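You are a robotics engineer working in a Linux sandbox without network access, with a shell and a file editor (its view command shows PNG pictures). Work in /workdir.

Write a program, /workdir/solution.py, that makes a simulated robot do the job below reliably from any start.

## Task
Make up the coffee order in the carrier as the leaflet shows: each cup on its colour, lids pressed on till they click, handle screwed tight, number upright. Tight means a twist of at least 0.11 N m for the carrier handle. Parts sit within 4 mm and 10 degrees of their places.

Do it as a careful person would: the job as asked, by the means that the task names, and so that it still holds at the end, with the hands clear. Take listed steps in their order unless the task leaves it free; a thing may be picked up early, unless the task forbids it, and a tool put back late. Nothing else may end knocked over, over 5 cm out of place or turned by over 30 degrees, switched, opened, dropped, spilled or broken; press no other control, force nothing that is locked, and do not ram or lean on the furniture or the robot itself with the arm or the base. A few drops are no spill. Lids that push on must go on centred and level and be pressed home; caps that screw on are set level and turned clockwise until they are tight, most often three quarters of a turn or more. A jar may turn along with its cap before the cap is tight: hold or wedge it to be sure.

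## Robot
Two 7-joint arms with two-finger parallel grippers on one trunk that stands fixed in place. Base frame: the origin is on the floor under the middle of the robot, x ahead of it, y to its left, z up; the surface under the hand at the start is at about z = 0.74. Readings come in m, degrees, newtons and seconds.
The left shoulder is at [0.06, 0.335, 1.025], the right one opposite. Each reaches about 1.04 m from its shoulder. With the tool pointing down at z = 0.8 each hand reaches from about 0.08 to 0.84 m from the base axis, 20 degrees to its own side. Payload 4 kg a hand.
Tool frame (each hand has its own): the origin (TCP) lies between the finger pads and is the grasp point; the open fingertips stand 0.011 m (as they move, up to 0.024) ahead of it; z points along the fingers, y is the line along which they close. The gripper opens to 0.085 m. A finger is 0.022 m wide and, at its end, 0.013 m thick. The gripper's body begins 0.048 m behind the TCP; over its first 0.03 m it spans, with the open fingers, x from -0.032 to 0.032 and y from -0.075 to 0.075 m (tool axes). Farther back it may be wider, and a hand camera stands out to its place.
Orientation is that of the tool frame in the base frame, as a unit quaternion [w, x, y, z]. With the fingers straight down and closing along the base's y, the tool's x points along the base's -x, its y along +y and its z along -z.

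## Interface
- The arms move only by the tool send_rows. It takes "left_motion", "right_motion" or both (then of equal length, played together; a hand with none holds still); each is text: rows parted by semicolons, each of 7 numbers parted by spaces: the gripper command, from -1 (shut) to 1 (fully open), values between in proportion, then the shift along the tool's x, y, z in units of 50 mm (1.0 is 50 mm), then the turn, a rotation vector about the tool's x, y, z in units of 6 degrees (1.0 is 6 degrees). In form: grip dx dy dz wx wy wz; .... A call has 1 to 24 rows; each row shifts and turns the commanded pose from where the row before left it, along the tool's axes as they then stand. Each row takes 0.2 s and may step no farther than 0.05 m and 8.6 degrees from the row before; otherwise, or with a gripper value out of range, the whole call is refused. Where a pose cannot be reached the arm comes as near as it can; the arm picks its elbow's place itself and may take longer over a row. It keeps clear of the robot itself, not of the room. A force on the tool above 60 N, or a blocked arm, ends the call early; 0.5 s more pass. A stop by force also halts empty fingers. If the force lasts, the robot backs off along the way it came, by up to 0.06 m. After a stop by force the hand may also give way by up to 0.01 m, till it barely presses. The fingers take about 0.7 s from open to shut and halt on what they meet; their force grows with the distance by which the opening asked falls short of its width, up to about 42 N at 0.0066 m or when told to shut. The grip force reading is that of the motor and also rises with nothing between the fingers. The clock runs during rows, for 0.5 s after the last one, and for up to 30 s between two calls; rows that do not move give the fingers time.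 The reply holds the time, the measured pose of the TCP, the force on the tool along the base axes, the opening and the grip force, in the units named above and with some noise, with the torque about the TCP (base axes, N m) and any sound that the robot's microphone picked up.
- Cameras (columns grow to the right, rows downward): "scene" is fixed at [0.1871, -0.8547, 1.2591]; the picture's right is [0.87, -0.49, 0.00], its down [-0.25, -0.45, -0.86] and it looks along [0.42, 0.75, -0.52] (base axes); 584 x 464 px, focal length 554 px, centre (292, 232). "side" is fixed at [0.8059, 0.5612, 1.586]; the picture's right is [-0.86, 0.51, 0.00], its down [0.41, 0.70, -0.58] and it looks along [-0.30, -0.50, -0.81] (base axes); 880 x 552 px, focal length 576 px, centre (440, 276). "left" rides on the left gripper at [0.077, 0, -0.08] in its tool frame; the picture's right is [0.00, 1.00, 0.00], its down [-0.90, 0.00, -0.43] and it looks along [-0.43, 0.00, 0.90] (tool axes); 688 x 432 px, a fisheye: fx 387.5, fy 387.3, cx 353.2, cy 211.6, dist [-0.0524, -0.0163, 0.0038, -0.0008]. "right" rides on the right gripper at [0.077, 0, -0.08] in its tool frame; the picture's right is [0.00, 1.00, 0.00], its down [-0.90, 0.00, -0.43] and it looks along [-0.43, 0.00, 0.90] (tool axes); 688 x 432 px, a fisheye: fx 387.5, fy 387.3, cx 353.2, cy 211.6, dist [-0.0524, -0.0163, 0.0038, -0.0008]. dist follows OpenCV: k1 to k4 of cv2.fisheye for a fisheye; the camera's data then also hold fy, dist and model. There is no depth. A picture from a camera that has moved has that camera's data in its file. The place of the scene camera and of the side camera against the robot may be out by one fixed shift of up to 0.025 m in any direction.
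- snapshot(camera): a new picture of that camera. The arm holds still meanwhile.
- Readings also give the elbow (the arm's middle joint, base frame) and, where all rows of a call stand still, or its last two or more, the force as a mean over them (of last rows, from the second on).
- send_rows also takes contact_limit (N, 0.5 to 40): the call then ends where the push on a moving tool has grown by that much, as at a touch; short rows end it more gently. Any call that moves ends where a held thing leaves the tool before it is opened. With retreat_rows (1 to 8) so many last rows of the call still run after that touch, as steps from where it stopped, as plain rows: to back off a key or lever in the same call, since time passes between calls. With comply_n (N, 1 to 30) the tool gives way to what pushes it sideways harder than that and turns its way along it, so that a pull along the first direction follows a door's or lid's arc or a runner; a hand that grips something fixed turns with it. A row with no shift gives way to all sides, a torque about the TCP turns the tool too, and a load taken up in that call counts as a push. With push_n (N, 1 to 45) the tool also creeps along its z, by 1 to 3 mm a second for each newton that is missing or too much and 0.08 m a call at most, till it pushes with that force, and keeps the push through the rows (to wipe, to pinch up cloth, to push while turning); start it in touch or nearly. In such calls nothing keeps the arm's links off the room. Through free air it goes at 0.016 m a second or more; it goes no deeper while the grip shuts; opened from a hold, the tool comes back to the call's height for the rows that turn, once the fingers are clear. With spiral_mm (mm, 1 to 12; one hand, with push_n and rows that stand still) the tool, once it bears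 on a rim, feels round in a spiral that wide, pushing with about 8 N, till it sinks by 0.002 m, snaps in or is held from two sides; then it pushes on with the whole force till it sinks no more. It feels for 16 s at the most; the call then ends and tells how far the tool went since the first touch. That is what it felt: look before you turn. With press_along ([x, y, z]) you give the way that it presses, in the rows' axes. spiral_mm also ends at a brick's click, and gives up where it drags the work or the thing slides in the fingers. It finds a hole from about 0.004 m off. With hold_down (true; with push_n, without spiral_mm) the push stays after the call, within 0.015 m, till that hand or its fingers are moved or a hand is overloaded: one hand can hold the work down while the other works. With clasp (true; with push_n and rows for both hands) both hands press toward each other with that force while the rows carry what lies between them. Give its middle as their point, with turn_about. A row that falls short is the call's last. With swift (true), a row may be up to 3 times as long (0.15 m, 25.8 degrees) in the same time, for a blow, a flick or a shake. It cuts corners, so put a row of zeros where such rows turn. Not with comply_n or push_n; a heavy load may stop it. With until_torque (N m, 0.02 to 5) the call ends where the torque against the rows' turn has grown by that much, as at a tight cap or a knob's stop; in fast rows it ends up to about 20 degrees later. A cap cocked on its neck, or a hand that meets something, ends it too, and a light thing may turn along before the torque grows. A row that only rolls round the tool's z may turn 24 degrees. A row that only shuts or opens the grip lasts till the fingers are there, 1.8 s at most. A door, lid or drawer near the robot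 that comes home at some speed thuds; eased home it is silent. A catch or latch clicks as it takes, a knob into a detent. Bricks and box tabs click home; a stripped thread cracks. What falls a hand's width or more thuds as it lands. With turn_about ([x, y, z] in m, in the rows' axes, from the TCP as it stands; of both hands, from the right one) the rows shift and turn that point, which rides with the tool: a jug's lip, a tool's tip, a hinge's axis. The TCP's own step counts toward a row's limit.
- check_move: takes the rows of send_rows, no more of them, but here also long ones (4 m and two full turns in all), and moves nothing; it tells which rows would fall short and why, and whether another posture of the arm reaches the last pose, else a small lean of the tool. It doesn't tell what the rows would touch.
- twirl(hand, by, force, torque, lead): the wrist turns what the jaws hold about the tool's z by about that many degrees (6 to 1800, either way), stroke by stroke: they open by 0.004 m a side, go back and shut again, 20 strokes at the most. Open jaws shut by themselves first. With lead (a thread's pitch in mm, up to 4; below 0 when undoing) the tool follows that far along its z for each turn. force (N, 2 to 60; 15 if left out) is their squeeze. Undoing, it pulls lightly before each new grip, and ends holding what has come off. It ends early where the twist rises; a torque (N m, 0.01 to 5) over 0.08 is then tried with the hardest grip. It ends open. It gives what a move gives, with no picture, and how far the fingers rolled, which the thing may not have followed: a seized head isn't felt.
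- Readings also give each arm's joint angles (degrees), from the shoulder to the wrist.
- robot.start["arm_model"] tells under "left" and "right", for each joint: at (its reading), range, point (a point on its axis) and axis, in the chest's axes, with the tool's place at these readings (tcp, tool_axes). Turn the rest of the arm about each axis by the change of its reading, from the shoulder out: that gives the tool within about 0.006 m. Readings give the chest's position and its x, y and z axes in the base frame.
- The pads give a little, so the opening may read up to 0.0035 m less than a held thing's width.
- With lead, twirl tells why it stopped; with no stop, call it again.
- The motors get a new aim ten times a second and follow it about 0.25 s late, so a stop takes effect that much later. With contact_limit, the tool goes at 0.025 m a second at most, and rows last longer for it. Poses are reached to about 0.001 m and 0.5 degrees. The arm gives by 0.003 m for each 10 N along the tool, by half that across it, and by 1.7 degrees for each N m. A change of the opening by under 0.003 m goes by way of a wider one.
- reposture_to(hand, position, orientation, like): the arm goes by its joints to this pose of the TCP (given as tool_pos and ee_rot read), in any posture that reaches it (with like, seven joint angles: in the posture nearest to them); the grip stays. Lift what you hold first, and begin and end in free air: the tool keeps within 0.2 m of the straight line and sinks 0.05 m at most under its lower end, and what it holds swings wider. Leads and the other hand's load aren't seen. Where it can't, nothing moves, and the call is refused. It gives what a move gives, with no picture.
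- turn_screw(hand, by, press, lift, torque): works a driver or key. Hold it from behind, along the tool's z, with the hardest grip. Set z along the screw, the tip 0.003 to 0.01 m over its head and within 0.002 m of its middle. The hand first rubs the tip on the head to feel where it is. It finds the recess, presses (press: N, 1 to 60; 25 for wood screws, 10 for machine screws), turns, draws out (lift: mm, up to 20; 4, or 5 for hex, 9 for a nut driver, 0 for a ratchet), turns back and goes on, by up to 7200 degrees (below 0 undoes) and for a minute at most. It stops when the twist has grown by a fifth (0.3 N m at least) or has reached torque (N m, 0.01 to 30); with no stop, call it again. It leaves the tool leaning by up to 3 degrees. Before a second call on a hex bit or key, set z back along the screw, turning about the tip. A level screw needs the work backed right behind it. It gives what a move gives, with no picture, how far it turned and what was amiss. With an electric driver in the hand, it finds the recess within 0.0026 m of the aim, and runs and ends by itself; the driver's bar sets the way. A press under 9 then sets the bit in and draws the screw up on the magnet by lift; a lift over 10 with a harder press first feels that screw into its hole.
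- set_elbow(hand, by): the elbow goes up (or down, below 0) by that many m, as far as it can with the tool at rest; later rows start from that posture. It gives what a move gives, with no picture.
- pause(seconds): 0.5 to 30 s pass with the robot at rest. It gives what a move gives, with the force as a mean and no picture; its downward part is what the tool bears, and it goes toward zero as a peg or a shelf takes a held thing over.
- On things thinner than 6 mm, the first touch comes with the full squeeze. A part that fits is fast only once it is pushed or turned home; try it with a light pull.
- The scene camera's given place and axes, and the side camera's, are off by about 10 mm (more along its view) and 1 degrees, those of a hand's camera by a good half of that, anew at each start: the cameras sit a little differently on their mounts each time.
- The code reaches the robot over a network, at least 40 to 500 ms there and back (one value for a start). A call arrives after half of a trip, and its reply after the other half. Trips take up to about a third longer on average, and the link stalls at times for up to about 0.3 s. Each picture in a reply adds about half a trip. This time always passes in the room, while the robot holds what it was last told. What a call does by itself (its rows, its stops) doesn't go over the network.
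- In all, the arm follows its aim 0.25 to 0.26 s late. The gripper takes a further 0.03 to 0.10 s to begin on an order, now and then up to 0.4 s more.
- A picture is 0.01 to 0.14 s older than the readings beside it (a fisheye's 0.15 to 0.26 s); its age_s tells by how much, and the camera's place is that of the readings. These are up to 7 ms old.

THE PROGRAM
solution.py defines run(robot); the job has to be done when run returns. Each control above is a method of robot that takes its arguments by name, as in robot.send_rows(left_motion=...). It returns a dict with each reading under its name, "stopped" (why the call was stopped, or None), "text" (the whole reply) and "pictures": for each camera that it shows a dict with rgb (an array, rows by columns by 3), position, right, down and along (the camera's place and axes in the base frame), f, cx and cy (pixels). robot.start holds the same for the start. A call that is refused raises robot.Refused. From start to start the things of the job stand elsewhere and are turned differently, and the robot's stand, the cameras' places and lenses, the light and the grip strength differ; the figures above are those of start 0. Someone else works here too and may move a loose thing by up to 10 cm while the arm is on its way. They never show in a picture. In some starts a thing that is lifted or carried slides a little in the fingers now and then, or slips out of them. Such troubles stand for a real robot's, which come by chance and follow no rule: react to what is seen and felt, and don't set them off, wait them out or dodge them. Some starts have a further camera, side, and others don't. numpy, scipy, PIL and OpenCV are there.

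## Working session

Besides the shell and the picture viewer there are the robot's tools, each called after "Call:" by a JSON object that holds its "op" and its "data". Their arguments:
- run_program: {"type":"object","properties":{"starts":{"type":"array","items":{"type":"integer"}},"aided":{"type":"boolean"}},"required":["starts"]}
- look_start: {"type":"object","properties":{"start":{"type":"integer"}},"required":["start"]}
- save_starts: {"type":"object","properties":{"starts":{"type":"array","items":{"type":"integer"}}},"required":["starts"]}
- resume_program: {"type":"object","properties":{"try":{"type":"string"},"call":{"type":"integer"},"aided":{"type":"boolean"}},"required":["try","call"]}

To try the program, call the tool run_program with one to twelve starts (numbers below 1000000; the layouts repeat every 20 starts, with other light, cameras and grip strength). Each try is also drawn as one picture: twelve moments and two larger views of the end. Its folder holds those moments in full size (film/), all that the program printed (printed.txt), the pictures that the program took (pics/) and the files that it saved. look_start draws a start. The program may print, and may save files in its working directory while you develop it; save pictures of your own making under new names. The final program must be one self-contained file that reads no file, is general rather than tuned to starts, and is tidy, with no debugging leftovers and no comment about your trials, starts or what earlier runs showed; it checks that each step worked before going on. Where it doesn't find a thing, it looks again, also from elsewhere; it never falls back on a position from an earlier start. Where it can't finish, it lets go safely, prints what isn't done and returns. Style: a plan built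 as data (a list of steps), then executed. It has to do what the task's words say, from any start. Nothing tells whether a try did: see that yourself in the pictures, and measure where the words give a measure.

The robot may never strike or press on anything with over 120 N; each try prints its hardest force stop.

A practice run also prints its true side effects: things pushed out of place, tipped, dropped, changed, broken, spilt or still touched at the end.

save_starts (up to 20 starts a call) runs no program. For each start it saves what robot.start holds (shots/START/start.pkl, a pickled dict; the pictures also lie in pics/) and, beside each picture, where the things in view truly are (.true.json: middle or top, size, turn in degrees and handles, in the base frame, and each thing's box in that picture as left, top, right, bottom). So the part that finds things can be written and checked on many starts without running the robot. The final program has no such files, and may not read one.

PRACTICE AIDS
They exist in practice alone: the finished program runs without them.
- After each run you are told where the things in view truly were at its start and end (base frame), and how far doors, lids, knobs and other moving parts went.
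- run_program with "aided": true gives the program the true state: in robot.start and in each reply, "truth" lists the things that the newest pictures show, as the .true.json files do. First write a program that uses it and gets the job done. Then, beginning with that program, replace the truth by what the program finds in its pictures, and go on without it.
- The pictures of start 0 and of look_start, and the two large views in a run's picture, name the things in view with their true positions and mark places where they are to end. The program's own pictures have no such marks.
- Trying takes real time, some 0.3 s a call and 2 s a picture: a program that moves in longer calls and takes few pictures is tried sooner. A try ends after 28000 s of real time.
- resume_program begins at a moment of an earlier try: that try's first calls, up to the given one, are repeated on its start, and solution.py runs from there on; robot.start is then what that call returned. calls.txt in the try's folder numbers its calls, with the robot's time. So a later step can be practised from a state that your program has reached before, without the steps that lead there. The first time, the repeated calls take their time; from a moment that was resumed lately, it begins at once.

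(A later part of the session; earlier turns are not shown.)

```bash
cd /workdir && cat src/a_head.py src/b_things.py src/c_see.py
```

```text
"""Make up the coffee order in the carrier, in the order of the leaflet.

The hand cameras survey the table and are calibrated on the carrier's coloured rings. Each part
is then looked at, gripped, looked at again in the fingers, lowered by touch and checked.
Lengths are in metres and angles in degrees. A pose is a 4 x 4 matrix in the base frame, and a
thing's origin is the middle of its foot.
"""
from dataclasses import dataclass, replace
from functools import cached_property
from itertools import islice, permutations, product
from typing import NamedTuple

import cv2
import numpy as np
from scipy.spatial import ConvexHull
from scipy.spatial.transform import Rotation


class Trouble(Exception):
    """A step did not go as it should."""


# ---------------------------------------------------------------- poses

def frame(position=(0, 0, 0), turn=(0, 0, 0)):
    """The pose with this position and rotation vector."""
    pose = np.eye(4)
    pose[:3, :3] = Rotation.from_rotvec(turn, degrees=True).as_matrix()
    pose[:3, 3] = position
    return pose


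def upright(x, y, z, yaw=0.0):
    return frame((x, y, z), (0, 0, yaw))


def inverse(pose):
    return np.linalg.inv(pose)


def apply(pose, points):
    """Points, given in the axes of one or many poses, in the base frame."""
    turned = np.asarray(points, float) @ np.swapaxes(pose[..., :3, :3], -1, -2)
    return turned + (pose[..., None, :3, 3] if pose.ndim > 2 else pose[:3, 3])


def shifted(pose, by):
    moved = pose.copy()
    moved[..., :3, 3] += by
    return moved


def up(pose, by):
    return shifted(pose, (0, 0, by))


def at_height(pose, z):
    moved = pose.copy()
    moved[..., 2, 3] = z
    return moved


def turn_between(a, b):
    """The rotation vector that takes pose a to pose b, in the axes of a."""
    return Rotation.from_matrix(a[:3, :3].T @ b[:3, :3]).as_rotvec(degrees=True)


def gap(a, b):
    return float(np.linalg.norm(a[:3, 3] - b[:3, 3]))


def wrap(angle):
    return (angle + 180.0) % 360.0 - 180.0


def unit(vectors):
    return vectors / (np.linalg.norm(vectors, axis=-1, keepdims=True) + 1e-12)


def yaw_of(pose):
    return float(np.degrees(np.arctan2(pose[1, 0], pose[0, 0])))


def tilt_of(pose):
    return float(np.degrees(np.arccos(np.clip(pose[2, 2], -1, 1))))


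def tool_pose(position, heading, pitch=0.0):
    """Fingers down, the camera's side towards the heading, the tips pitched towards that side."""
    heading, pitch = np.broadcast_arrays(np.radians(heading), np.radians(pitch))
    ch, sh, cp, sp = np.cos(heading), np.sin(heading), np.cos(pitch), np.sin(pitch)
    pose = np.zeros(heading.shape + (4, 4))
    pose[..., :3, 0] = np.stack([ch * cp, sh * cp, sp], -1)
    pose[..., :3, 1] = np.stack([sh, -ch, 0 * ch], -1)
    pose[..., :3, 2] = np.stack([ch * sp, sh * sp, -cp], -1)
    pose[..., :3, 3] = position
    pose[..., 3, 3] = 1
    return pose


def heading_of(pose):
    return np.degrees(np.arctan2(pose[..., 0, 1], -pose[..., 1, 1]))


def pitch_of(pose):
    return np.degrees(np.arctan2(pose[..., 2, 0], -pose[..., 2, 2]))


def levelled(pose):
    """The nearest tool pose whose fingers close along a level line."""
    return tool_pose(pose[..., :3, 3], heading_of(pose), pitch_of(pose))


# ---------------------------------------------------------------- the things and the hand

def circle(radius, z, x=0.0, y=0.0, count=48):
    angle = np.linspace(0, 2 * np.pi, count, endpoint=False)
    return np.stack([x + radius * np.cos(angle), y + radius * np.sin(angle), z + 0 * angle], -1)


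def cone(r0, r1, z0, z1, x=0.0, y=0.0):
    return np.vstack([circle(r0, z0, x, y), circle(r1, z1, x, y)])


def block(xs, ys, zs, spacing=1.0):
    """Points on the faces of a box with these ranges."""
    ticks = [np.linspace(lo, hi, int(np.ceil(abs(hi - lo) / spacing)) + 1) for lo, hi in (xs, ys, zs)]
    grid = np.stack(np.meshgrid(*ticks, indexing="ij"), -1)
    outside = np.ones(grid.shape[:3], bool)
    outside[1:-1, 1:-1, 1:-1] = False
    return grid[outside]


def brick(length, depth, z0, z1, x=0.0, y=0.0):
    return block((x - length / 2, x + length / 2), (y - depth / 2, y + depth / 2), (z0, z1))


TABLE_Z = 0.74
WELLS = {"red": (-0.074, 0.044), "green": (0.074, 0.044), "blue": (-0.074, -0.044), "yellow": (0.074, -0.044)}
RING_RADIUS, RING_Z, FLOOR_Z = 0.0302, 0.029, 0.005
MILK_WELL_Y, SLOT_Y, BISCUIT_SLOT_X = 0.058, -0.101, 0.074
PIN_TOP, THREAD_START, THREAD_END, LID_SEAT = 0.027, 0.017, 0.011, 0.057
CADDY_SLOTS = (("tag", -0.042), ("biscuit", 0.030), ("biscuit", 0.095))
CADDY_FLOOR = 0.014

# Each kind of thing as a list of convex pieces.
SHAPES = {
    "cup": [cone(0.022, 0.0298, 0, 0.06), cone(0.031, 0.031, 0.0605, 0.0615)],
    "lid": [cone(0.0335, 0.0335, 0, 0.0053), cone(0.0255, 0.0255, 0.0053, 0.016)],
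    "milk": [cone(0.0135, 0.0163, 0, 0.025), cone(0.018, 0.018, 0.0253, 0.026)],
    "handle": [cone(0.0112, 0.0112, 0, 0.0195), cone(0.0065, 0.0065, 0.0195, 0.0985),
               np.vstack([cone(0.019, 0.019, 0.0985, 0.1116), circle(0.0162, 0.115)])],
    "biscuit": [np.vstack([brick(0.0274, 0.0078, 0.001, 0.059), brick(0.0254, 0.0098, 0.001, 0.059),
                           brick(0.0254, 0.0078, 0, 0.06)])],
    "tag": [brick(0.0496, 0.003, 0, 0.06)],
    "carrier": [brick(0.236, 0.206, 0, FLOOR_Z, y=-0.015), cone(0.0045, 0.0045, 0, PIN_TOP),
                brick(0.058, 0.0114, 0, 0.025, y=SLOT_Y)]
    + [cone(0.032, 0.032, 0, RING_Z, x, y) for x, y in WELLS.values()]
    + [cone(0.0195, 0.0195, 0, 0.017, y=s * MILK_WELL_Y) for s in (-1, 1)]
    + [brick(0.037, 0.0186, 0, 0.027, s * BISCUIT_SLOT_X, SLOT_Y) for s in (-1, 1)],
    "caddy": [brick(0.26, 0.06, 0, CADDY_FLOOR), cone(0.005, 0.005, 0, 0.03, x=-0.105)]
    + [brick(0.058 if kind == "tag" else 0.037, 0.0114 if kind == "tag" else 0.0186, 0, 0.033, x)
       for kind, x in CADDY_SLOTS],
    "leaflet": [np.vstack([brick(0.42, 0.193, 0, 0.002, y=0.0965), brick(0.42, 0.004, 0.262, 0.265, y=0.169)])],
}
FACES = {kind: [np.unique(ConvexHull(piece[::3] if len(piece) > 48 else piece).equations.round(6), axis=0)
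                for piece in pieces] for kind, pieces in SHAPES.items()}
BOUNDS = {kind: ((points.min(0) + points.max(0)) / 2, np.linalg.norm(np.ptp(points, axis=0)) / 2)
          for kind, points in ((kind, np.vstack(pieces)) for kind, pieces in SHAPES.items())}

# What shows of each kind in a picture: the outlines of these pieces, and these lines on it.
OUTLINES = dict(SHAPES, carrier=SHAPES["carrier"][:1], caddy=SHAPES["caddy"][:1])
LINES = {
    "carrier": [circle(RING_RADIUS + s * 0.0018, RING_Z, x, y) for x, y in WELLS.values() for s in (-1, 1)]
    + [brick(0.0325, 0.0145, 0.027, 0.027, s * BISCUIT_SLOT_X, SLOT_Y) for s in (-1, 1)]
    + [brick(0.0545, 0.0075, 0.025, 0.025, y=SLOT_Y)],
    "cup": [circle(0.0287, 0.062)],
    "milk": [circle(radius, 0.026) for radius in (0.0135, 0.0152, 0.018)],
    "handle": [circle(0.0162, 0.115)],
    "tag": [brick(0.0496, 0.003, 0.06, 0.06)],
}
ROUND = ("cup", "lid", "milk", "handle")


@dataclass(eq=False)
class Thing:
    kind: str
    pose: np.ndarray
    colour: str = ""
    base: "Thing" = None    # the carrier or the caddy, if it stands in one
    seat: tuple = None      # its place in the carrier, once it is there

    @property
    def name(self):
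        return f"{self.colour} {self.kind}".strip()

    @property
    def middle(self):
        return apply(self.pose, BOUNDS[self.kind][0])

    def pieces(self):
        return [apply(self.pose, piece) for piece in SHAPES[self.kind]]


FULL_OPENING = 0.085
CAMERA_PLACE, CAMERA_PITCH = np.array([0.077, 0.0, -0.08]), 25.5


def tip_depth(opening):
    """How far the fingertips stand ahead of the TCP."""
    return float(np.sqrt(0.0575 ** 2 - (opening / 2 - 0.0057) ** 2)) - 0.033


def hand_pieces(opening, spacing=1.0):
    """The hand as convex pieces in the tool frame; the first two are the fingers, the next six their links."""
    tip, y = tip_depth(opening), opening / 2
    one_side = [
        block((-0.011, 0.011), (y, y + 0.013), (tip - 0.042, tip), spacing / 2),
        block((-0.014, 0.014), (y, y + 0.031), (tip - 0.058, tip - 0.040), spacing),
        np.vstack([block((-0.0195, 0.0195), (at - 0.008, at + 0.008), (z, z), spacing) for at, z in
                   np.linspace((y + 0.008, tip - 0.042), (0.016, -0.078), 5)]),
        block((-0.014, 0.014), (0.056, 0.075), (-0.092, -0.033), spacing)]
    return [piece * (1, side, 1) for piece in one_side for side in (1, -1)] + [
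        block((-0.022, 0.022), (-0.06, 0.06), (-0.1, -0.048), spacing),
        block((-0.038, 0.038), (-0.038, 0.038), (-0.2, -0.1), spacing * 1.5),
        block((-0.057, -0.034), (-0.018, 0.018), (-0.128, -0.083), spacing),
        block((0.036, 0.098), (-0.017, 0.017), (-0.125, -0.081), spacing),
        block((0.03, 0.082), (-0.048, 0.048), (-0.17, -0.135), spacing * 1.5),
        block((-0.048, 0.048), (-0.048, 0.048), (-0.36, -0.2), spacing * 3)]


class Relief:
    """The height of everything that stands on the table, for judging clearances."""
    CELL, CORNER, SIZE = 0.002, np.array([0.0, -0.9]), (900, 640)
    MARGINS = (0.002, 0.004, 0.008, 0.012, 0.018, 0.026)

    def __init__(self, things, table_z):
        self.table_z = table_z
        self.corners = [piece[:, :2] for thing in things for piece in thing.pieces()]
        self.heights = np.zeros(self.SIZE, np.float32)
        self.grown = {0: self.heights}
        for thing in things:
            for piece, faces in zip(thing.pieces(), FACES[thing.kind]):
                outline = (piece[:, :2] - self.CORNER) / self.CELL
                covered = cv2.fillConvexPoly(np.zeros(self.SIZE, np.uint8), cv2.convexHull(np.int32(outline * 16)), 1, shift=4)
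                cells = cv2.findNonZero(covered)
                if cells is None:
                    continue
                columns, rows = cells[:, 0].T
                roof = faces @ inverse(thing.pose)
                roof = roof[roof[:, 2] > 0.2]
                below = (cells[:, 0] * self.CELL + self.CORNER) @ roof[:, :2].T + roof[:, 3] - 0.001 * (1 - roof[:, 2])
                self.heights[rows, columns] = np.maximum(self.heights[rows, columns], (-below / roof[:, 2]).min(1))

    def under(self, points, margin=0):
        """The greatest height within the margin around each point."""
        if margin not in self.grown:
            across = 2 * round(margin / self.CELL) + 1
            disc = cv2.getStructuringElement(cv2.MORPH_ELLIPSE, (across, across))
            self.grown[margin] = cv2.dilate(self.heights, disc)
        cell = ((points[..., :2] - self.CORNER) / self.CELL + 0.5).astype(np.int32)
        return self.grown[margin][cell[..., 1].clip(0, self.SIZE[0] - 1), cell[..., 0].clip(0, self.SIZE[1] - 1)]

    def surrounds(self, places, ends):
        """Whether the places lie between the things and the ends of a way, and so over the table."""
        sides = ConvexHull(np.vstack([ends, *self.corners])).equations
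        return (places @ sides[:, :2].T + sides[:, 2] < 0.005).all()

    def room(self, poses, opening):
        """For each tool pose, the margin by which the hand can come straight down to it."""
        pieces = hand_pieces(opening, 0.012)
        points = apply(poses, np.vstack(pieces))
        headroom = np.where(np.arange(points.shape[1]) < 2 * len(pieces[0]), 0.0, 0.6)
        room = np.full(len(poses), -1.0)
        free = np.flatnonzero((points[..., 2] > self.table_z + 0.001 + 0.015 * headroom).all(1))
        for margin in self.MARGINS:
            free = free[(points[free, :, 2] > self.under(points[free], margin) + margin * headroom).all(1)]
            room[free] = margin
        return room


# ---------------------------------------------------------------- pictures

CONTRAST = np.float32([[0.33, 1.0, 0.6], [0.33, -1.0, 0.6], [0.33, 0.0, -1.2]])     # brightness and two hues
FAINT_EDGE = 2.0
SHADE = np.float32([[0, 1, 0], [1, -1, -1], [0, 0, 1]])     # logs of green, red by green and blue by green
TABLE_TINT = (0.04, -0.2)
TABLE, WHITE, BLACK, BROWN, COFFEE, ORANGE, RED, GREEN, BLUE, YELLOW = (1 << i for i in range(10))
COLOURS = {"red": RED, "green": GREEN, "blue": BLUE, "yellow": YELLOW}

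# Each paint against the table: its lightness and the range of that, its tint and the range of that.
PAINTS = (
    (TABLE, -0.03, 0.2, (0.0, 0.0), 0.03), (WHITE, -0.05, 0.35, (-0.04, 0.14), 0.05), (WHITE, 0.05, 0.2, (-0.15, 0.3), 0.08),
    (BLACK, -1.2, 0.3, (-0.06, 0.19), 0.07), (BROWN, -0.5, 0.3, (0.18, -0.11), 0.06), (COFFEE, -1.5, 0.35, (0.2, -0.05), 0.12),
    (ORANGE, -0.5, 0.4, (0.43, -0.42), 0.13), (RED, -1.1, 0.5, (0.78, 0.04), 0.16), (GREEN, -0.75, 0.4, (-0.44, -0.18), 0.14),
    (BLUE, -0.95, 0.45, (-0.34, 0.55), 0.12), (YELLOW, -0.4, 0.4, (0.16, -0.75), 0.17))


def sample(image, pixels):
    """The image between its pixels; zero outside it."""
    flat = np.float32(pixels).reshape(-1, 2)
    padded = np.resize(flat, (len(flat) // 512 + 1, 512, 2))
    values = cv2.remap(image, padded, None, cv2.INTER_LINEAR).reshape(-1, *image.shape[2:])
    return values[:len(flat)].reshape(pixels.shape[:-1] + image.shape[2:])


class View:
    """A picture of a hand camera, with what is needed to look things up in it."""

    def __init__(self, picture, arm, arms):
        self.arm = arm
        self.rgb = np.float32(picture["rgb"])
        axes = np.transpose([picture["right"], picture["down"], picture["along"]])
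        self.stated = frame(picture["position"], Rotation.from_matrix(axes).as_rotvec(degrees=True))
        self.focus, self.centre = np.array([picture["f"], picture["fy"]]), np.array([picture["cx"], picture["cy"]])
        self.distortion = [*picture["dist"][::-1], 1.0]
        self.clear = self.free_of_hands(arms)
        contrast = cv2.GaussianBlur(self.rgb, (0, 0), 0.9) @ CONTRAST
        self.slope = np.dstack(np.gradient(contrast, axis=(1, 0)))
        dx, dy = self.slope[..., :3], self.slope[..., 3:]
        self.grain = np.dstack([(dx * dx - dy * dy).sum(-1), 2 * (dx * dy).sum(-1)]) \
            / ((self.slope ** 2).sum(-1, keepdims=True) + FAINT_EDGE ** 2 * 4)

    @property
    def pose(self):
        return self.stated @ self.arm.mount

    @property
    def eye(self):
        return self.pose[:3, 3]

    def pixels(self, points):
        pose = self.pose
        local = (points - pose[:3, 3]) @ pose[:3, :3]
        radius = np.hypot(local[..., 0], local[..., 1]) + 1e-9
        angle = np.minimum(np.arctan2(radius, local[..., 2]), 1.4)
        return self.centre + self.focus * local[..., :2] * (angle * np.polyval(self.distortion, angle ** 2) / radius)[..., None]

    @cached_property
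    def paints(self):
        """For each pixel, the flag of its paint; none where a hand is in the way."""
        shade = np.log(cv2.GaussianBlur(self.rgb, (0, 0), 1.0) + 4) @ SHADE
        bright = shade[(self.clear > 0) & (shade[..., 0] > 4.4)][::7]
        beige = bright[(np.abs(bright[:, 1:] - TABLE_TINT) < (0.1, 0.09)).all(1)]
        if len(beige) < 50:
< truncated lines 346-378 >
...   closing = outside[:1] - outside[1:]
            share = outside[:1] / np.where(closing == 0, 1e-12, closing)
            enters, leaves = np.where(closing >= 0, share, 0).max(1), np.where(closing < 0, share, np.inf).min(1)
            shares = np.where(enters < leaves, np.minimum(shares, enters), shares)
    return shares


def hidden(eye, points, things):
    """Whether any of the things stands in front of each point."""
    near = 1 - 0.006 / np.linalg.norm(points - eye, axis=1)
    return np.any([near < 0] + [entry(eye, points, thing, 0.002) < near for thing in things], 0)


# ---------------------------------------------------------------- fitting things to their edges

class Edges(NamedTuple):
    """Points on the edges of things that a view shows."""
    view: View
    points: np.ndarray      # in the base frame, before the things are moved
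    normals: np.ndarray     # across each edge in the picture
    found: np.ndarray = None


def contour(piece, eye, spacing):
    """Evenly spaced points round a convex piece as it is seen from the eye, and their tangents."""
    towards = unit(piece.mean(0) - eye)
    flat = (piece - eye) / ((piece - eye) @ towards).clip(0.01)[:, None] @ np.linalg.svd(towards[None])[2][1:].T
    loop = piece[cv2.convexHull(np.float32(flat), returnPoints=False)[:, 0]]
    sides = np.roll(loop, -1, 0) - loop
    ends = np.cumsum(np.linalg.norm(sides, axis=1))
    along = np.arange(0, ends[-1], spacing)
    i = np.searchsorted(ends, along)
    return loop[i] + sides[i] - unit(sides[i]) * (ends[i] - along)[:, None], unit(sides[i])


def edges_of(group, motion, view, others):
    """The edges that the view would show of the group after this motion."""
    eye, kept = apply(inverse(motion), view.eye), []
    for thing in group:
        spacing = 5 * np.linalg.norm(eye - thing.middle) / view.focus[0]
        for pieces, reach in ((OUTLINES[thing.kind], np.inf), (LINES.get(thing.kind), 1.0)):
            if pieces:
                points, tangents = map(np.vstack, zip(*(contour(apply(thing.pose, piece), eye, spacing) for piece in pieces)))
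                shown = sample(view.clear, view.pixels(apply(motion, points))) > 0.5
                shown[shown] = entry(eye, points[shown], thing, -0.0003) >= reach
                shown[shown] = ~hidden(eye, points[shown], [other for other in group if other is not thing])
                shown[shown] = ~hidden(view.eye, apply(motion, points[shown]), others)
                kept.append((points[shown], tangents[shown]))
    points, tangents = map(np.vstack, zip(*kept))
    ahead = view.pixels(apply(motion, points + 1e-4 * tangents)) - view.pixels(apply(motion, points))
    return Edges(view, points, unit(ahead)[:, ::-1] * (1, -1))


def traced(edges, motion, within):
    """The edges with the nearest step in colour across each, where there is one within so many pixels."""
    offsets = np.arange(-within - 0.25, within + 0.26, 0.25)
    pixels, normals = edges.view.pixels(apply(motion, edges.points)), edges.normals[:, None]
    across = pixels[:, None] + offsets[:, None] * normals
    slope = sum(sample(edges.view.slope, across + aside * normals[..., ::-1] * (1, -1)) for aside in (-1.5, 0, 1.5)) / 3
    steep = np.linalg.norm(slope[..., :3] * normals[..., :1] + slope[..., 3:] * normals[..., 1:], axis=-1)
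    along = np.linalg.norm(slope[..., :3] * normals[..., 1:] - slope[..., 3:] * normals[..., :1], axis=-1)
    inner = steep[:, 1:-1]
    peaks = (inner > steep[:, :-2]) & (inner >= steep[:, 2:]) & (inner > np.maximum(FAINT_EDGE, 1.6 * along[:, 1:-1]))
    best = (peaks * np.sqrt(inner) * np.exp(-(offsets[1:-1] / within) ** 2)).argmax(1)
    kept = peaks.any(1)
    return Edges(edges.view, edges.points[kept], edges.normals[kept], across[np.arange(len(best)), best + 1][kept])


def misses(matched, motion):
    """By how many pixels each traced edge lies off the moved things."""
    return np.concatenate([((view.pixels(apply(motion, points)) - found) * normals).sum(1)
                           for view, points, normals, found in matched])


def adjusted(errors, values, scale=0.6):
    """Parameters, each in units of its own uncertainty, that make the pixel errors small."""
    for _ in range(6):
        now = errors(values)
        slopes = np.array([errors(values + step) - now for step in np.eye(len(values)) / 1000]) * 1000
        weighted = slopes / (1 + (now / scale) ** 2) / 4
        values = values - np.linalg.solve(weighted @ slopes.T + np.eye(len(values)), weighted @ now + values)
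    return values


class Fit(NamedTuple):
    support: float      # the share of the edges that the pictures bear out
    motion: np.ndarray

    def move(self, group):
        for thing in group:
            thing.pose = self.motion @ thing.pose


def fit(group, views, others, freedom, axes=None, tries=3):
    """The motion that lays the group on its edges. It may shift and turn by about the freedom, in these axes."""
    axes = frame(group[0].middle) if axes is None else axes
    basis = np.diag(freedom)[np.flatnonzero(freedom)]
    others = [other for other in others if other not in group]
    chance = np.random.default_rng(0)

    def motion(values):
        return axes @ frame(*np.split(values @ basis, 2)) @ inverse(axes)

    def seen(values):
        return [edges for edges in (edges_of(group, motion(values), view, others) for view in views) if len(edges.points)]

    def scattered(values, spread, count):
        """Values round these, in the order of how well they lay the edges along the grain of the pictures."""
        trials = np.vstack([0 * values, spread * chance.normal(size=(count, len(basis)))])
        scores = -0.004 * ((values + trials) ** 2).sum(1)
        every, nudged = seen(values), np.array([motion(values + step) for step in np.eye(len(basis) + 1)[:, 1:] / 100])
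        for view, points, normals, _ in every:
            points, normals = (array[::1 + len(array) // 120] for array in (points, normals))
            pixels = view.pixels(apply(nudged, points))
            moves = (pixels[1:] - pixels[0]) * 100
            blur = np.clip(0.12 * spread * np.abs((moves * normals).sum(-1)).mean(1).sum(), 0.5, 3)
            grain = sample(cv2.GaussianBlur(view.grain, (0, 0), blur), pixels[0] + np.tensordot(trials, moves, 1))
            wanted = np.stack([normals[:, 0] ** 2 - normals[:, 1] ** 2, 2 * normals.prod(1)], 1)
            scores += (grain * wanted).sum((1, 2)) / max(len(points), 30) / len(every)
        return values + trials[np.argsort(-scores)]

    def refined(values):
        for spread in (0.35, 0.12):
            values = scattered(values, spread, 300)[0]
        for within in (3.0, 2.0):
            every = seen(values)
            if not every:
                return -1.0, Fit(0.0, np.eye(4))
            matched = [traced(edges, motion(values), within) for edges in every]
            values = adjusted(lambda v: misses(matched, motion(v)), values)
        support = np.exp(-misses(matched, motion(values)) ** 2 / 3).sum() / (sum(len(edges.points) for edges in every) + 8)
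        return support - 0.004 * values @ values, Fit(float(support), motion(values))

    starts = []
    for values in scattered(np.zeros(len(basis)), 1.0, 400 * len(basis))[:100]:
        if len(starts) < tries and all(np.linalg.norm(values - start) > 0.7 for start in starts):
            starts.append(values)
    return max(map(refined, starts), key=lambda result: result[0])[1]


def slippage(thing, gripped, view, axes):
    """The thing's motion in the fingers since the hand's view of it just gripped.

    It is sought as a shift along x, a slide down z and a turn round y of these axes.
    """
    rays = thing.middle - view.eye + BOUNDS[thing.kind][1] * np.random.default_rng(0).uniform(-1, 1, (4000, 3))
    shares = entry(view.eye, view.eye + rays, thing, 0.0005)
    points = (view.eye + shares[:, None] * rays)[np.isfinite(shares)]
    if thing.kind == "cup":
        points = points[np.linalg.norm(apply(inverse(thing.pose), points) - (0, 0, 0.062), axis=1) > 0.0275]
    points = points[sample(gripped.clear, view.pixels(points)) > 0.5][:800]
    best = np.zeros(3)
    for blur, ticks in ((1.5, (range(-6, 7), range(23), range(-12, 13, 3))), (0.5, [np.linspace(-1.2, 1.2, 9)] * 3)):
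        trials = best + np.array(list(product(*ticks)))
        motions = axes @ np.array([frame((x / 1000, 0, -z / 1000), (0, turn, 0)) for x, z, turn in trials]) @ inverse(axes)
        then = sample(cv2.GaussianBlur(gripped.grain, (0, 0), blur), view.pixels(points))
        grain = cv2.GaussianBlur(view.grain, (0, 0), blur) * view.clear[..., None]
        now = np.vstack([sample(grain, view.pixels(apply(some, points))) for some in np.array_split(motions, 9)])
        agreement = (then * now).sum((1, 2)) / np.sqrt((then ** 2).sum() * (now ** 2).sum((1, 2)) + 1)
        shift, slide, turn = trials.T
        i = np.argmax(agreement - 0.03 * np.log((1 + (shift / (1 + 0.2 * slide)) ** 2) * (1 + turn ** 2 / 2)) - 0.001 * abs(slide))
        best = trials[i]
    return motions[i]


def calibrate(arm, views, carrier, others):
    """Set the camera's place on its mount from views of the carrier; gives the carrier's fit."""
    motions = [fit([carrier], [view], others, (0.008, 0.008, 0.012, 0, 0, 2)).motion for view in views]
    axes, values = frame(carrier.middle), np.zeros(10)

    def adopt(values):
        arm.mount = frame((0.006, 0.006, 0.012) * values[:3], 0.7 * values[3:6])
        return axes @ upright(*(0.02, 0.02, 0.01, 5) * values[6:]) @ inverse(axes)

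    for within, scale in ((3.0, 8.0), (3.0, 2.0), (2.0, 0.6), (2.0, 0.6)):
        every = [edges_of([carrier], motion, view, others) for view, motion in zip(views, motions)]
        matched = [traced(edges, motion, within) for edges, motion in zip(every, motions)]
        values = adjusted(lambda v: misses(matched, adopt(v)), values, scale)
        motions = [adopt(values)] * len(views)
    return Fit(float((np.abs(misses(matched, motions[0])) < 1.2).sum() / sum(len(edges.points) for edges in every)), motions[0])


# ---------------------------------------------------------------- searching by paint

COATS = {"lid": BLACK, "milk": WHITE, "handle": WHITE, "tag": WHITE, "biscuit": ORANGE, "caddy": BROWN, "carrier": BROWN,
         "cup": WHITE | BLACK | COFFEE}
SLEEVES = RED | GREEN | BLUE | YELLOW


def pivot_of(thing):
    """The middle of the thing's bulkiest piece."""
    return max(thing.pieces(), key=lambda piece: ConvexHull(piece).volume).mean(0)


def signature(group):
    """Sets of points on top of the group and round it, each with the paints that it should show."""
    base, pivot, chance = group[0], pivot_of(group[0]), np.random.default_rng(0)
    if base.kind == "leaflet":
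        foot, lean = np.linspace((-0.2, 0, 0), (0.2, 0, 0), 21), np.array([0, 0.63, 1])
        side = np.linspace(0.01 * lean, 0.08 * lean, 4)
        sets = [(np.vstack([0.02 * lean, foot + 0.008 * lean, side + foot[0], side + foot[-1]]), WHITE),
                (foot - (0, 0.012, 0), ~WHITE), (side + (-0.23, -0.02, 0), ~WHITE), (side + (0.23, -0.02, 0), ~WHITE)]
        return [(apply(base.pose, points), paints) for points, paints in sets]
    if base.kind == "cup":
        mouth, coffee = (np.vstack([(0, 0, z), circle(0.02, z, count=14), circle(0.01, z, count=7)]) for z in (0.052, 0.042))
        sets = [(mouth, COATS["cup"]), (coffee, COFFEE | SLEEVES), (circle(0.038, 0.061, count=24), TABLE | SLEEVES)]
        return [(apply(base.pose, points), paints) for points, paints in sets]
    above, reach = pivot + (0, 0, 50), 2 * BOUNDS[base.kind][1]
    plan = pivot + np.vstack([(0, 0), chance.uniform(-reach, reach, (6000, 2))]) @ np.eye(2, 3)
    tops = np.array([entry(above, plan, thing, -0.001) for thing in group])
    on = np.isfinite(tops.min(0))
    points = above + tops.min(0)[on, None] * (plan[on] - above)
    paints = np.array([COATS[thing.kind] for thing in group])[tops.argmin(0)[on]]
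    if base.kind == "carrier":
        local = apply(inverse(base.pose), points)
        for colour, well in WELLS.items():
            off = np.where(paints == BROWN, np.linalg.norm(local[:, :2] - well, axis=1), 1)
            points[off < 0.013, 2] -= 0.016
            paints = np.where(off < 0.013, COLOURS[colour], np.where(off < 0.036, 0, paints))
    wide = entry(above, plan, base, 0.013)
    beside = np.isfinite(wide) & ~np.isfinite(entry(above, plan, base, 0.007))
    around = above + wide[beside, None] * (plan[beside] - above)
    around[:, 2] = np.median(points[:, 2]) if len(group) == 1 and base.kind in ROUND and tilt_of(base.pose) < 20 else pivot[2]
    return [(points[paints == paint][:24], paint) for paint in dict.fromkeys(paints.tolist()) if paint] + [
        (around[:24], TABLE if COATS[base.kind] == BROWN else TABLE | BROWN)]


def showing(views, points, paints):
    """For each row of points, the share of them that show one of these paints."""
    seen = np.array([view.paint_at(points) for view in views])
    return ((seen & np.uint16(paints & 0xFFFF)) > 0).sum((0, -1)) / ((seen > 0).sum((0, -1)) + 0.3 * points.shape[-2])


def candidates(group, views, area, yaws):
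    """Motions that bring the group to places in the area where the paints suggest it, best first."""
    sets = signature(group)
    pivot = sets[0][0][0] * (1, 1, 0)
    stride = max(0.005, BOUNDS[group[0].kind][1] / 20)
    places = np.stack(np.meshgrid(*(np.arange(*span, stride) for span in area), [0]), -1).reshape(-1, 3)
    places = places[showing(views, places[:, None] + sets[0][0][:1] - pivot, sets[0][1]) > 0.3]
    likeness, least = np.ones((len(yaws), len(places))), 0.06 / len(sets)
    for row, yaw in zip(likeness, yaws):
        for points, paints in sets:
            alive = row > least
            row[alive] *= showing(views, places[alive, None] + apply(upright(0, 0, 0, yaw), points - pivot), paints)
    best = likeness.max(0)
    while best.max(initial=0) > least:
        i = best.argmax()
        yield float(best[i]) ** (2 / len(sets)), upright(*places[i], yaws[likeness[:, i].argmax()]) @ frame(-pivot)
        best[np.linalg.norm(places - places[i], axis=1) < 0.018] = 0


def presence(thing, view, others):
    """The share of the thing's top that shows its paint; 1 if too little of it is in view to doubt it."""
    points, paints = signature([thing])[0]
    seen = view.paint_at(points)
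    seen = seen[(seen > 0) & ~hidden(view.eye, points, [other for other in others if other is not thing])]
    return float(((seen & paints) > 0).mean()) if len(seen) > 0.8 * len(points) else 1.0


def colour_votes(cup, views):
    """How much of each colour the views show on the cup's wall."""
    wall = apply(cup.pose, np.vstack([circle(0.0222 + 0.13 * z, z, count=24) for z in (0.01, 0.02, 0.03, 0.04)]))
    seen = np.concatenate([view.paint_at(wall[entry(view.eye, wall, cup, 0.0) > 1]) for view in views])
    return [int((seen == paint).sum()) for paint in COLOURS.values()]
```

```bash
cd /workdir && sed -n 62,102p src/c_see.py; cat src/d_arm.py src/e_grip.py
```

```text
        bright = shade[(self.clear > 0) & (shade[..., 0] > 4.4)][::7]
        beige = bright[(np.abs(bright[:, 1:] - TABLE_TINT) < (0.1, 0.09)).all(1)]
        if len(beige) < 50:
            return np.zeros(self.clear.shape, np.uint16)
        shade -= np.median(beige, 0)
        distances = [((shade[..., 0] - light) / light_range) ** 2 + ((shade[..., 1:] - tint) ** 2).sum(-1) / tint_range ** 2
                     + 2 * np.log(light_range * tint_range ** 2) for _, light, light_range, tint, tint_range in PAINTS]
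        return np.uint16([paint for paint, *_ in PAINTS])[np.argmin(distances, 0)] * (self.clear > 0)

    def paint_at(self, points):
        columns, rows = np.moveaxis(np.int32(self.pixels(points) + 0.5), -1, 0)
        return self.paints[rows.clip(0, self.paints.shape[0] - 1), columns.clip(0, self.paints.shape[1] - 1)]

    def free_of_hands(self, arms):
        clear = np.zeros(self.rgb.shape[:2], np.uint8)
        cv2.circle(clear, np.int32(self.centre).tolist(), int(0.95 * self.focus[0]), 1, -1)
        for arm in arms:
            for piece in hand_pieces(arm.width, 0.008)[:8 if arm is self.arm else None]:
                points = apply(arm.pose, piece)
                points = points[unit(points - self.eye) @ self.pose[:3, 2] > 0.35]
                if len(points) > 2 and np.linalg.norm(points - self.eye, axis=1).min() > 0.05:
                    cv2.fillConvexPoly(clear, cv2.convexHull(np.int32(self.pixels(points))), 0)
        across = 9 if self.arm.calibrated else 41
        disc = cv2.getStructuringElement(cv2.MORPH_ELLIPSE, (across, across))
        return np.float32(cv2.erode(clear, disc) & np.pad(np.ones(np.subtract(clear.shape, 8), np.uint8), 4))


def entry(eye, points, thing, margin):
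    """The share of the way to each point at which the sight line enters the grown thing; inf if it misses."""
    shares = np.full(len(points), np.inf)
    local = apply(inverse(thing.pose), np.vstack([eye, points]))
    middle, radius = BOUNDS[thing.kind]
    if (np.linalg.norm(np.cross(unit(local[1:] - local[0]), middle - local[0]), axis=1) < radius + margin).any():
        for faces in FACES[thing.kind]:
            outside = local @ faces[:, :3].T + faces[:, 3] - margin
            closing = outside[:1] - outside[1:]
            share = outside[:1] / np.where(closing == 0, 1e-12, closing)
            enters, leaves = np.where(closing >= 0, share, 0).max(1), np.where(closing < 0, share, np.inf).min(1)
            shares = np.where(enters < leaves, np.minimum(shares, enters), shares)
    return shares

# ---------------------------------------------------------------- the arms

UPPER_ARM, FOREARM, WRIST_TO_TCP = 0.4208, 0.3145, 0.3095
EASY_POSTURE = [-25.0, 25.0, -30.0, 80.0, 12.0, 70.0, 0.0]
ROW_SHIFT, ROW_TURN = 0.05, 6.0
HOVER = 0.17            # a hand this far over the table passes everything but the leaflet
WAYPOINT_STEP = 0.01
SLIDE = 0.014           # room for a carried thing to slide down in the fingers


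def between(start, goal, stride, swing):
    """Poses on the straight way to the goal, no more than the stride and the swing apart."""
    turn = turn_between(start, goal)
    count = int(np.ceil(max(gap(start, goal) / stride, np.linalg.norm(turn) / swing, 1)))
    return [shifted(start @ frame(turn=turn * share), (goal[:3, 3] - start[:3, 3]) * share)
            for share in np.arange(1, count + 1) / count]


def poses_at(waypoints):
    """Tool poses for waypoints, which are rows of x, y, z, heading and pitch."""
    return tool_pose(waypoints[:, :3], waypoints[:, 3], waypoints[:, 4])


def along_line(corners, lengths, shares):
    """The points at these shares of the line through the corners, whose parts have these lengths."""
    marks = np.r_[0, np.cumsum(lengths + 1e-9)]
    return np.transpose([np.interp(shares * marks[-1], marks, column) for column in corners.T])


def crossings(ends, spacing):
    """Close waypoints between two ends: the straight way, and detours by the points of a grid."""
    direct, ticks = np.linalg.norm(ends[1, :2] - ends[0, :2]), np.arange(-0.3, 0.31, spacing)
    for offset in product(ticks, ticks):
        corners = np.array([ends[0, :2], ends[:, :2].mean(0) + offset, ends[1, :2]])
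        lengths = np.linalg.norm(np.diff(corners, axis=0), axis=1)
        if lengths.sum() < direct + 0.3:
            count = int(max(lengths.sum() / WAYPOINT_STEP, np.ptp(ends[:, 3:], axis=0).max() / 4)) + 2
            across = np.linspace(*ends, count)
            across[:, :2] = along_line(corners, lengths, np.linspace(0, 1, count))
            yield across


def viewpoints(target, distances, headings, pitches):
    """Tool poses whose camera looks straight at the target from these distances."""
    poses, angle = tool_pose((0, 0, 0), headings, pitches), np.radians(CAMERA_PITCH)
    sights = CAMERA_PLACE + distances[:, None] * (-np.sin(angle), 0, np.cos(angle))
    return shifted(poses, target - (poses[:, :3, :3] @ sights[..., None])[..., 0])


class Link:
    """The robot and its newest readings."""

    def __init__(self, robot):
        self.robot = robot
        self.readings = dict(robot.start)

    def call(self, control, **arguments):
        try:
            reply = getattr(self.robot, control)(**arguments)
        except self.robot.Refused as refusal:
            raise Trouble(f"the robot refused a call: {refusal}")
        self.readings.update(reply)
        return reply


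class Arm:
    def __init__(self, link, side):
        self.link, self.side = link, side
        model = link.robot.start["arm_model"][side]
        self.shoulder = np.array(link.readings["chest position"]) + model["point"][1]
        self.roll_sign = -np.sign(np.dot(model["axis"][6], model["tool_axes"][2]))
        self.outward = 1 if side == "left" else -1
        self.opening = FULL_OPENING
        self.mount = np.eye(4)  # the camera's true pose in its stated one
        self.calibrated = False
        self.load = None        # the thing in the fingers
        self.hold = None        # its pose in the tool frame

    def reading(self, name):
        return self.link.readings[f"{self.side}_{name}"]

    @property
    def width(self):
        return self.reading("gripper_width")

    @property
    def holding(self):
        return self.width > self.opening + 0.0015

    @property
    def pose(self):
        w, x, y, z = self.reading("ee_rot")
        return frame(self.reading("tool_pos"), Rotation.from_quat([x, y, z, w]).as_rotvec(degrees=True))

    @property
    def roll(self):
        return self.roll_sign * self.reading("joint angles")[6]

    @property
    def tangled(self):
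        """Whether the shoulder is wound up or flipped over, or the elbow is turned far inward."""
        swing, lean, twist = self.reading("joint angles")[:3]
        return abs(swing) > 110 or lean < 0 or twist > 50

    def azimuth(self, poses):
        away = poses[..., :2, 3] - self.shoulder[:2]
        return np.degrees(np.arctan2(away[..., 1], away[..., 0]))

    def posture(self, poses):
        """For each tool pose, the degrees that the joints have to spare and the wrist's roll."""
        ahead, across = poses[:, None, :3, 2], poses[:, None, :3, 1]
        span = poses[:, None, :3, 3] - WRIST_TO_TCP * ahead - self.shoulder
        length = np.linalg.norm(span, axis=-1, keepdims=True)
        bend = (length[..., 0] ** 2 - UPPER_ARM ** 2 - FOREARM ** 2) / (2 * UPPER_ARM * FOREARM)
        elbow_angle = np.degrees(np.arccos(bend.clip(-1, 1))) - 500 * (bend - 1).clip(0)
        along = unit(span)
        sideways = unit(np.cross(along, [0, 0, 1.0]))
        swivel = np.arange(-40, 41, 10)
        out = (np.cos(np.radians(swivel))[:, None] * np.cross(sideways, along)
               + np.sin(np.radians(swivel))[:, None] * sideways)
        foot = ((length ** 2 + UPPER_ARM ** 2 - FOREARM ** 2) / (2 * length)).clip(0, UPPER_ARM)
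        forearm = unit(span - foot * along - np.sqrt(UPPER_ARM ** 2 - foot ** 2) * out)
        wrist_angle = np.degrees(np.arccos((forearm * ahead).sum(-1).clip(-1, 1)))
        hinge = unit(np.cross(forearm, ahead))
        roll = np.degrees(np.arctan2((np.cross(hinge, across) * ahead).sum(-1), -(hinge * across).sum(-1)))
        wrist_twist = np.degrees(np.arccos((hinge * np.cross(out, along)).sum(-1).clip(-1, 1)))
        shoulder_angle = np.degrees(np.arccos(along[..., 2]) - np.arccos(foot[..., 0] / UPPER_ARM))
        spare = np.minimum.reduce(np.broadcast_arrays(
            shoulder_angle + 2, elbow_angle - 12, 140 - elbow_angle, wrist_angle - 12, 113 - wrist_angle,
            170 - np.abs(roll), 110 - wrist_twist)) - 0.25 * np.abs(swivel)
        best = np.arange(len(poses)), spare.argmax(1)
        return spare[best], roll[best]

    def winding(self, pose, roll):
        """The pose's heading, counted through so that the wrist need not pass its stop."""
        nearby = self.azimuth(pose) + roll
        return float(nearby + wrap(heading_of(pose) - nearby))

    def least_heights(self, across, relief):
        """For each waypoint, how high the tool must be for the hand and its load to clear everything."""
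        poses = at_height(poses_at(across), 0)
        points = apply(poses, np.vstack(hand_pieces(self.opening, 0.02)))
        if self.load:
            points = np.hstack([points, apply(up(poses, -SLIDE) @ self.hold, np.vstack(SHAPES[self.load.kind]))])
        off_end = np.min([np.linalg.norm((across - end) * (1, 1, 0, 0.002, 0.002), axis=1) for end in across[[0, -1]]], 0)
        margins = np.select([off_end < 0.012, off_end < 0.03], [0.002, 0.008], 0.018)
        tops = np.array([relief.under(row, margin) + 0.7 * margin for row, margin in zip(points, margins)])
        return (np.maximum(tops, relief.table_z + 0.004) - points[..., 2]).max(1)

    def routes(self, goal, relief, floor):
        """Clear ways to the goal, each as legs that go up, across and down; short ones, and with a load low ones, first."""
        ends = np.array([[*pose[:3, 3], self.winding(pose, roll), pitch_of(pose)]
                         for pose, roll in ((self.pose, self.roll), (goal, self.posture(goal[None])[1][0]))])
        found = []
        for across in crossings(ends, 0.05 if self.load else 0.1):
            if self.load and not relief.surrounds(across[:, :2], ends[:, :2]):
                continue
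            least = self.least_heights(across, relief)
            least[[0, -1]] = np.maximum(least[[0, -1]], ends[:, 2])
            if not self.load:
                least = np.maximum(least, across[:, 2])
            apart = np.abs(np.subtract.outer(*[np.arange(len(across))] * 2))
            heights = (least - WAYPOINT_STEP * (apart - 1).clip(0)).max(1)
            for lift in (0, 0.06, 0.12):
                way = np.vstack([ends[0], across, ends[1]])
                way[1:-1, 2] = np.maximum(heights, max(floor, ends[:, 2].min()) + lift)
                excess = (way[1:, 2] + way[:-1, 2]) / 2 - ends[:, 2].min()
                found.append((np.linalg.norm(np.diff(way[:, :3], axis=0), axis=1) @ (1 + bool(self.load) * excess / 0.02), way))
        for _, way in sorted(found, key=lambda item: item[0]):
            spare = self.posture(poses_at(way))[0]
            if spare.min() > min(0, spare[0], spare[-1]) - 3:
                yield way[:2], way[1:-1], way[-2:]

    def row(self, shift=(0, 0, 0), turn=(0, 0, 0)):
        numbers = [2 * self.opening / FULL_OPENING - 1, *np.divide(shift, ROW_SHIFT), *np.divide(turn, ROW_TURN)]
        return " ".join(f"{number:.5f}" for number in numbers)

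    def rows(self, poses):
        """The rows that take the tool from where it is through these poses."""
        chain = [self.pose]
        for pose in poses:
            chain += between(chain[-1], pose, 0.049, 8.4)
        return [self.row((inverse(a) @ b)[:3, 3], turn_between(a, b)) for a, b in zip(chain, chain[1:])]

    def send(self, rows, **options):
        """Play the rows; the reply is that of the last call, or of the one that was stopped."""
        for i in range(0, len(rows), 24):
            reply = self.link.call("send_rows", **{f"{self.side}_motion": "; ".join(rows[i:i + 24])}, **options)
            if reply["stopped"]:
                break
        return reply

    def steps(self, leg):
        """The leg cut into poses a row apart; with a load they are short, and shorter still at both ends."""
        change = np.diff(leg, axis=0)
        sizes = np.maximum(np.linalg.norm(change[:, :3], axis=1) / (0.025 if self.load else 0.046),
                           np.linalg.norm(change[:, 3:], axis=1) / 7.8)
        if sizes.sum() < 0.02:
            return []
        weights = np.ones(int(np.ceil(sizes.sum())))
        if self.load:
            weights = np.r_[0.5, weights[1:], 0.5]
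        return list(poses_at(along_line(leg, sizes, np.cumsum(weights) / weights.sum())))

    def can_follow(self, poses, last):
        every = int(np.ceil(len(poses) / 22))
        chain = [self.pose, *poses[every - 1:-1:every], poses[-1], last]
        rows = "; ".join(self.row((inverse(a) @ b)[:3, 3], turn_between(a, b)) for a, b in zip(chain, chain[1:]))
        return "short" not in self.link.call("check_move", **{f"{self.side}_motion": rows})["text"]

    def travel(self, goal, relief, floor=0.0, depth=0.0):
        """Go over and round whatever is in the way to a goal from which the tool can sink by the depth; whether it went."""
        for legs in islice(self.routes(goal, relief, floor), 8):
            poses = [pose for leg in legs for pose in self.steps(leg)] or [goal]
            if self.can_follow(poses, shifted(goal, (0, 0, -depth))):
                stopped = self.send(self.rows(poses) + [self.row()] * 2)["stopped"]
                if stopped or gap(self.pose, goal) > 0.01 or np.linalg.norm(turn_between(self.pose, goal)) > 4:
                    raise Trouble(f"the {self.side} hand did not arrive: {stopped}")
                return True
        return False

    def untangle(self, goal):
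        """Rise to the goal's height and go there by the joints, into an easy posture."""
        self.straight(at_height(self.pose, max(self.pose[2, 3], goal[2, 3])))
        x, y, z, w = Rotation.from_matrix(goal[:3, :3]).as_quat().tolist()
        self.link.call("reposture_to", hand=self.side, position=goal[:3, 3].tolist(), orientation=[w, x, y, z],
                       like=EASY_POSTURE)

    def straight(self, goal, stride=0.03, rest=0, **options):
        """A short straight move; gives the reply."""
        return self.send(self.rows(between(self.pose, goal, stride, 6)) + [self.row()] * rest, **options)

    def settle(self, goal, tolerance=0.0006):
        """Correct the small errors that a move leaves."""
        for _ in range(3):
            if np.linalg.norm(self.pose[:2, 3] - goal[:2, 3]) < tolerance and gap(self.pose, goal) < 2 * tolerance:
                return
            self.straight(goal)
        if gap(self.pose, goal) > 0.003:
            raise Trouble(f"the {self.side} hand falls short")

    def set_opening(self, opening):
        self.opening = float(np.clip(opening, 0, FULL_OPENING))
        return self.send([self.row()])


# ---------------------------------------------------------------- choosing a grip

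class Grip(NamedTuple):
    width: float        # of the thing between the pads
    opening: float      # of the fingers round it
    squeeze: float      # by how much less than the width they are asked to open
    pinch: float        # height over the thing's foot at which the pads meet it
    overlap: float      # how far the fingertips may reach past that


GRIPS = {
    "handle": Grip(0.038, 0.058, 0.008, 0.107, 0.014),
    "milk": Grip(0.036, 0.048, 0.004, 0.0255, 0.011),
    "cup": Grip(0.060, 0.076, 0.004, 0.061, 0.023),
    "lid": Grip(0.052, 0.072, 0.006, 0.013, 0.0062),
    "biscuit": Grip(0.028, 0.042, 0.004, 0.048, 0.014),
    "tag": Grip(0.050, 0.063, 0.004, 0.048, 0.014),
}
SHAFT_GRIPS = [Grip(0.013, opening, 0.008, pinch, 0.016) for opening, pinch in ((0.048, 0.07), (0.034, 0.05), (0.034, 0.038))]
PITCHES = (0, -8, 8, -14, 14, -20, 20, -27, 27, -35, 35)
RIGHTING_PITCHES = (-45, 45, -55, 55, -65, 65)
HEADINGS = np.arange(0, 360, 10.0)


class Transfer(NamedTuple):
    """How one hand takes a thing from where it is to its seat."""
    score: float
    arm: Arm
    grip: Grip
    take: np.ndarray    # the tool's pose as it grips
    spin: np.ndarray    # the thing's pose in its seat


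def grasp(grip, pitch):
    """The tool's pose in the axes of the thing that it grips."""
    pose = tool_pose((0, 0, grip.pinch), 90, pitch)
    past = (grip.overlap - 0.011 * abs(np.sin(np.radians(pitch)))) / np.cos(np.radians(pitch))
    return shifted(pose, pose[:3, 2] * (np.clip(past, 0.002, 0.009 if abs(pitch) > 35 else 1) - tip_depth(grip.width)))


def merit(arm, poses, room, table_z):
    """How good each pose is to work in and to come down to, -inf where it will not do; and the wrist's roll."""
    spare, roll = arm.posture(poses)
    spare = np.minimum(spare, arm.posture(at_height(poses, table_z + HOVER))[0])
    wound = np.abs(wrap(heading_of(poses) - arm.azimuth(poses)))
    value = 2.2 * np.log(np.maximum(room, 1e-4) / 0.026) + np.minimum(spare, 18) / 6 - np.maximum(wound - 130, 0) / 15
    return np.where((room > 0) & (spare > 0), value, -np.inf), roll


def transfers(arms, thing, seat, relief):
    """The ways to take the thing to the seat's pose, best first."""
    tilt, found = tilt_of(thing.pose), []
    put_yaws = take_yaws = HEADINGS if thing.kind in ROUND else np.array([0.0, 180.0])
    if thing.kind in ROUND and tilt > 4:
        take_yaws = np.degrees(np.arctan2(thing.pose[2, 1], thing.pose[2, 0])) + np.array([-90.0, 90.0])
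    take_spins, put_spins = (np.array([upright(0, 0, 0, yaw) for yaw in yaws]) for yaws in (take_yaws, put_yaws))
    for grip in [GRIPS[thing.kind]] + (SHAFT_GRIPS if thing.kind == "handle" and tilt > 30 else []):
        for pitch in RIGHTING_PITCHES if tilt > 45 else PITCHES:
            takes, puts = thing.pose @ take_spins @ grasp(grip, pitch), seat @ put_spins @ grasp(grip, pitch)
            usable = (np.abs(takes[:, 2, 1]) < 0.25) & (np.abs(pitch_of(takes)) < 60)
            takes = levelled(takes)
            if tilt > 45:
                corner = takes[:, 2, 3] + tip_depth(grip.width) * takes[:, 2, 2] - 0.011 * np.abs(takes[:, 2, 0])
                takes[:, :3, 3] += takes[:, :3, 2] * (np.maximum(relief.table_z + 0.0012 - corner, 0) / takes[:, 2, 2])[:, None]
            take_room = np.where(usable, relief.room(takes, grip.opening), -1)
            put_room = relief.room(puts, GRIPS[thing.kind].opening)
            for arm in arms:
                take_merit, take_roll = merit(arm, takes, take_room, relief.table_z)
                put_merit, put_roll = merit(arm, puts, put_room, relief.table_z)
                score = (take_merit[:, None] + put_merit - (np.abs(pitch_of(takes))[:, None] + abs(pitch)) / 18
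                         - np.abs(take_roll[:, None] - put_roll) / 150 - np.abs(take_roll - arm.roll)[:, None] / 250
                         + 3 * arm.outward * thing.pose[1, 3])
                if thing.kind not in ROUND and tilt < 45:
                    score -= 8 * (1 - np.eye(2))    # the side that faced the customer is to face outward
                i, j = np.unravel_index(score.argmax(), score.shape)
                if np.isfinite(score[i, j]):
                    found.append(Transfer(float(score[i, j]), arm, grip, takes[i], put_spins[j] @ inverse(take_spins[i])))
    return sorted(found, key=lambda transfer: -transfer.score)


def winding_grip(arms, handle, relief, roll):
    """The best upright grip on the handle's knob with a wrist that is wound back by about this roll."""
    grip, found = GRIPS["handle"], []
    for arm in arms:
        less = np.arange(0, 91, 10)
        takes = tool_pose(apply(handle.pose, grasp(grip, 0)[:3, 3]), arm.azimuth(handle.pose) + roll - less)
        score = merit(arm, takes, relief.room(takes, grip.opening), relief.table_z)[0] - less / 10 - 4 * gap(arm.pose, handle.pose)
        found.append(Transfer(float(score.max()), arm, grip, takes[score.argmax()], np.eye(4)))
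    best = max(found, key=lambda transfer: transfer.score)
    if not np.isfinite(best.score):
        raise Trouble("no hand can grip the handle from above")
    return best


def pinched(hold, grip):
    """A thing's pose in the tool frame once the closing fingers have centred and squared it."""
    axis = unit(hold[:3, 2] * (1, 0, 1))
    squared = frame(turn=np.degrees(np.cross(hold[:3, 2], axis))) @ hold
    squared[:3, 3] = apply(hold, (0, 0, grip.pinch)) * (1, 0, 1) - grip.pinch * axis
    return squared
```

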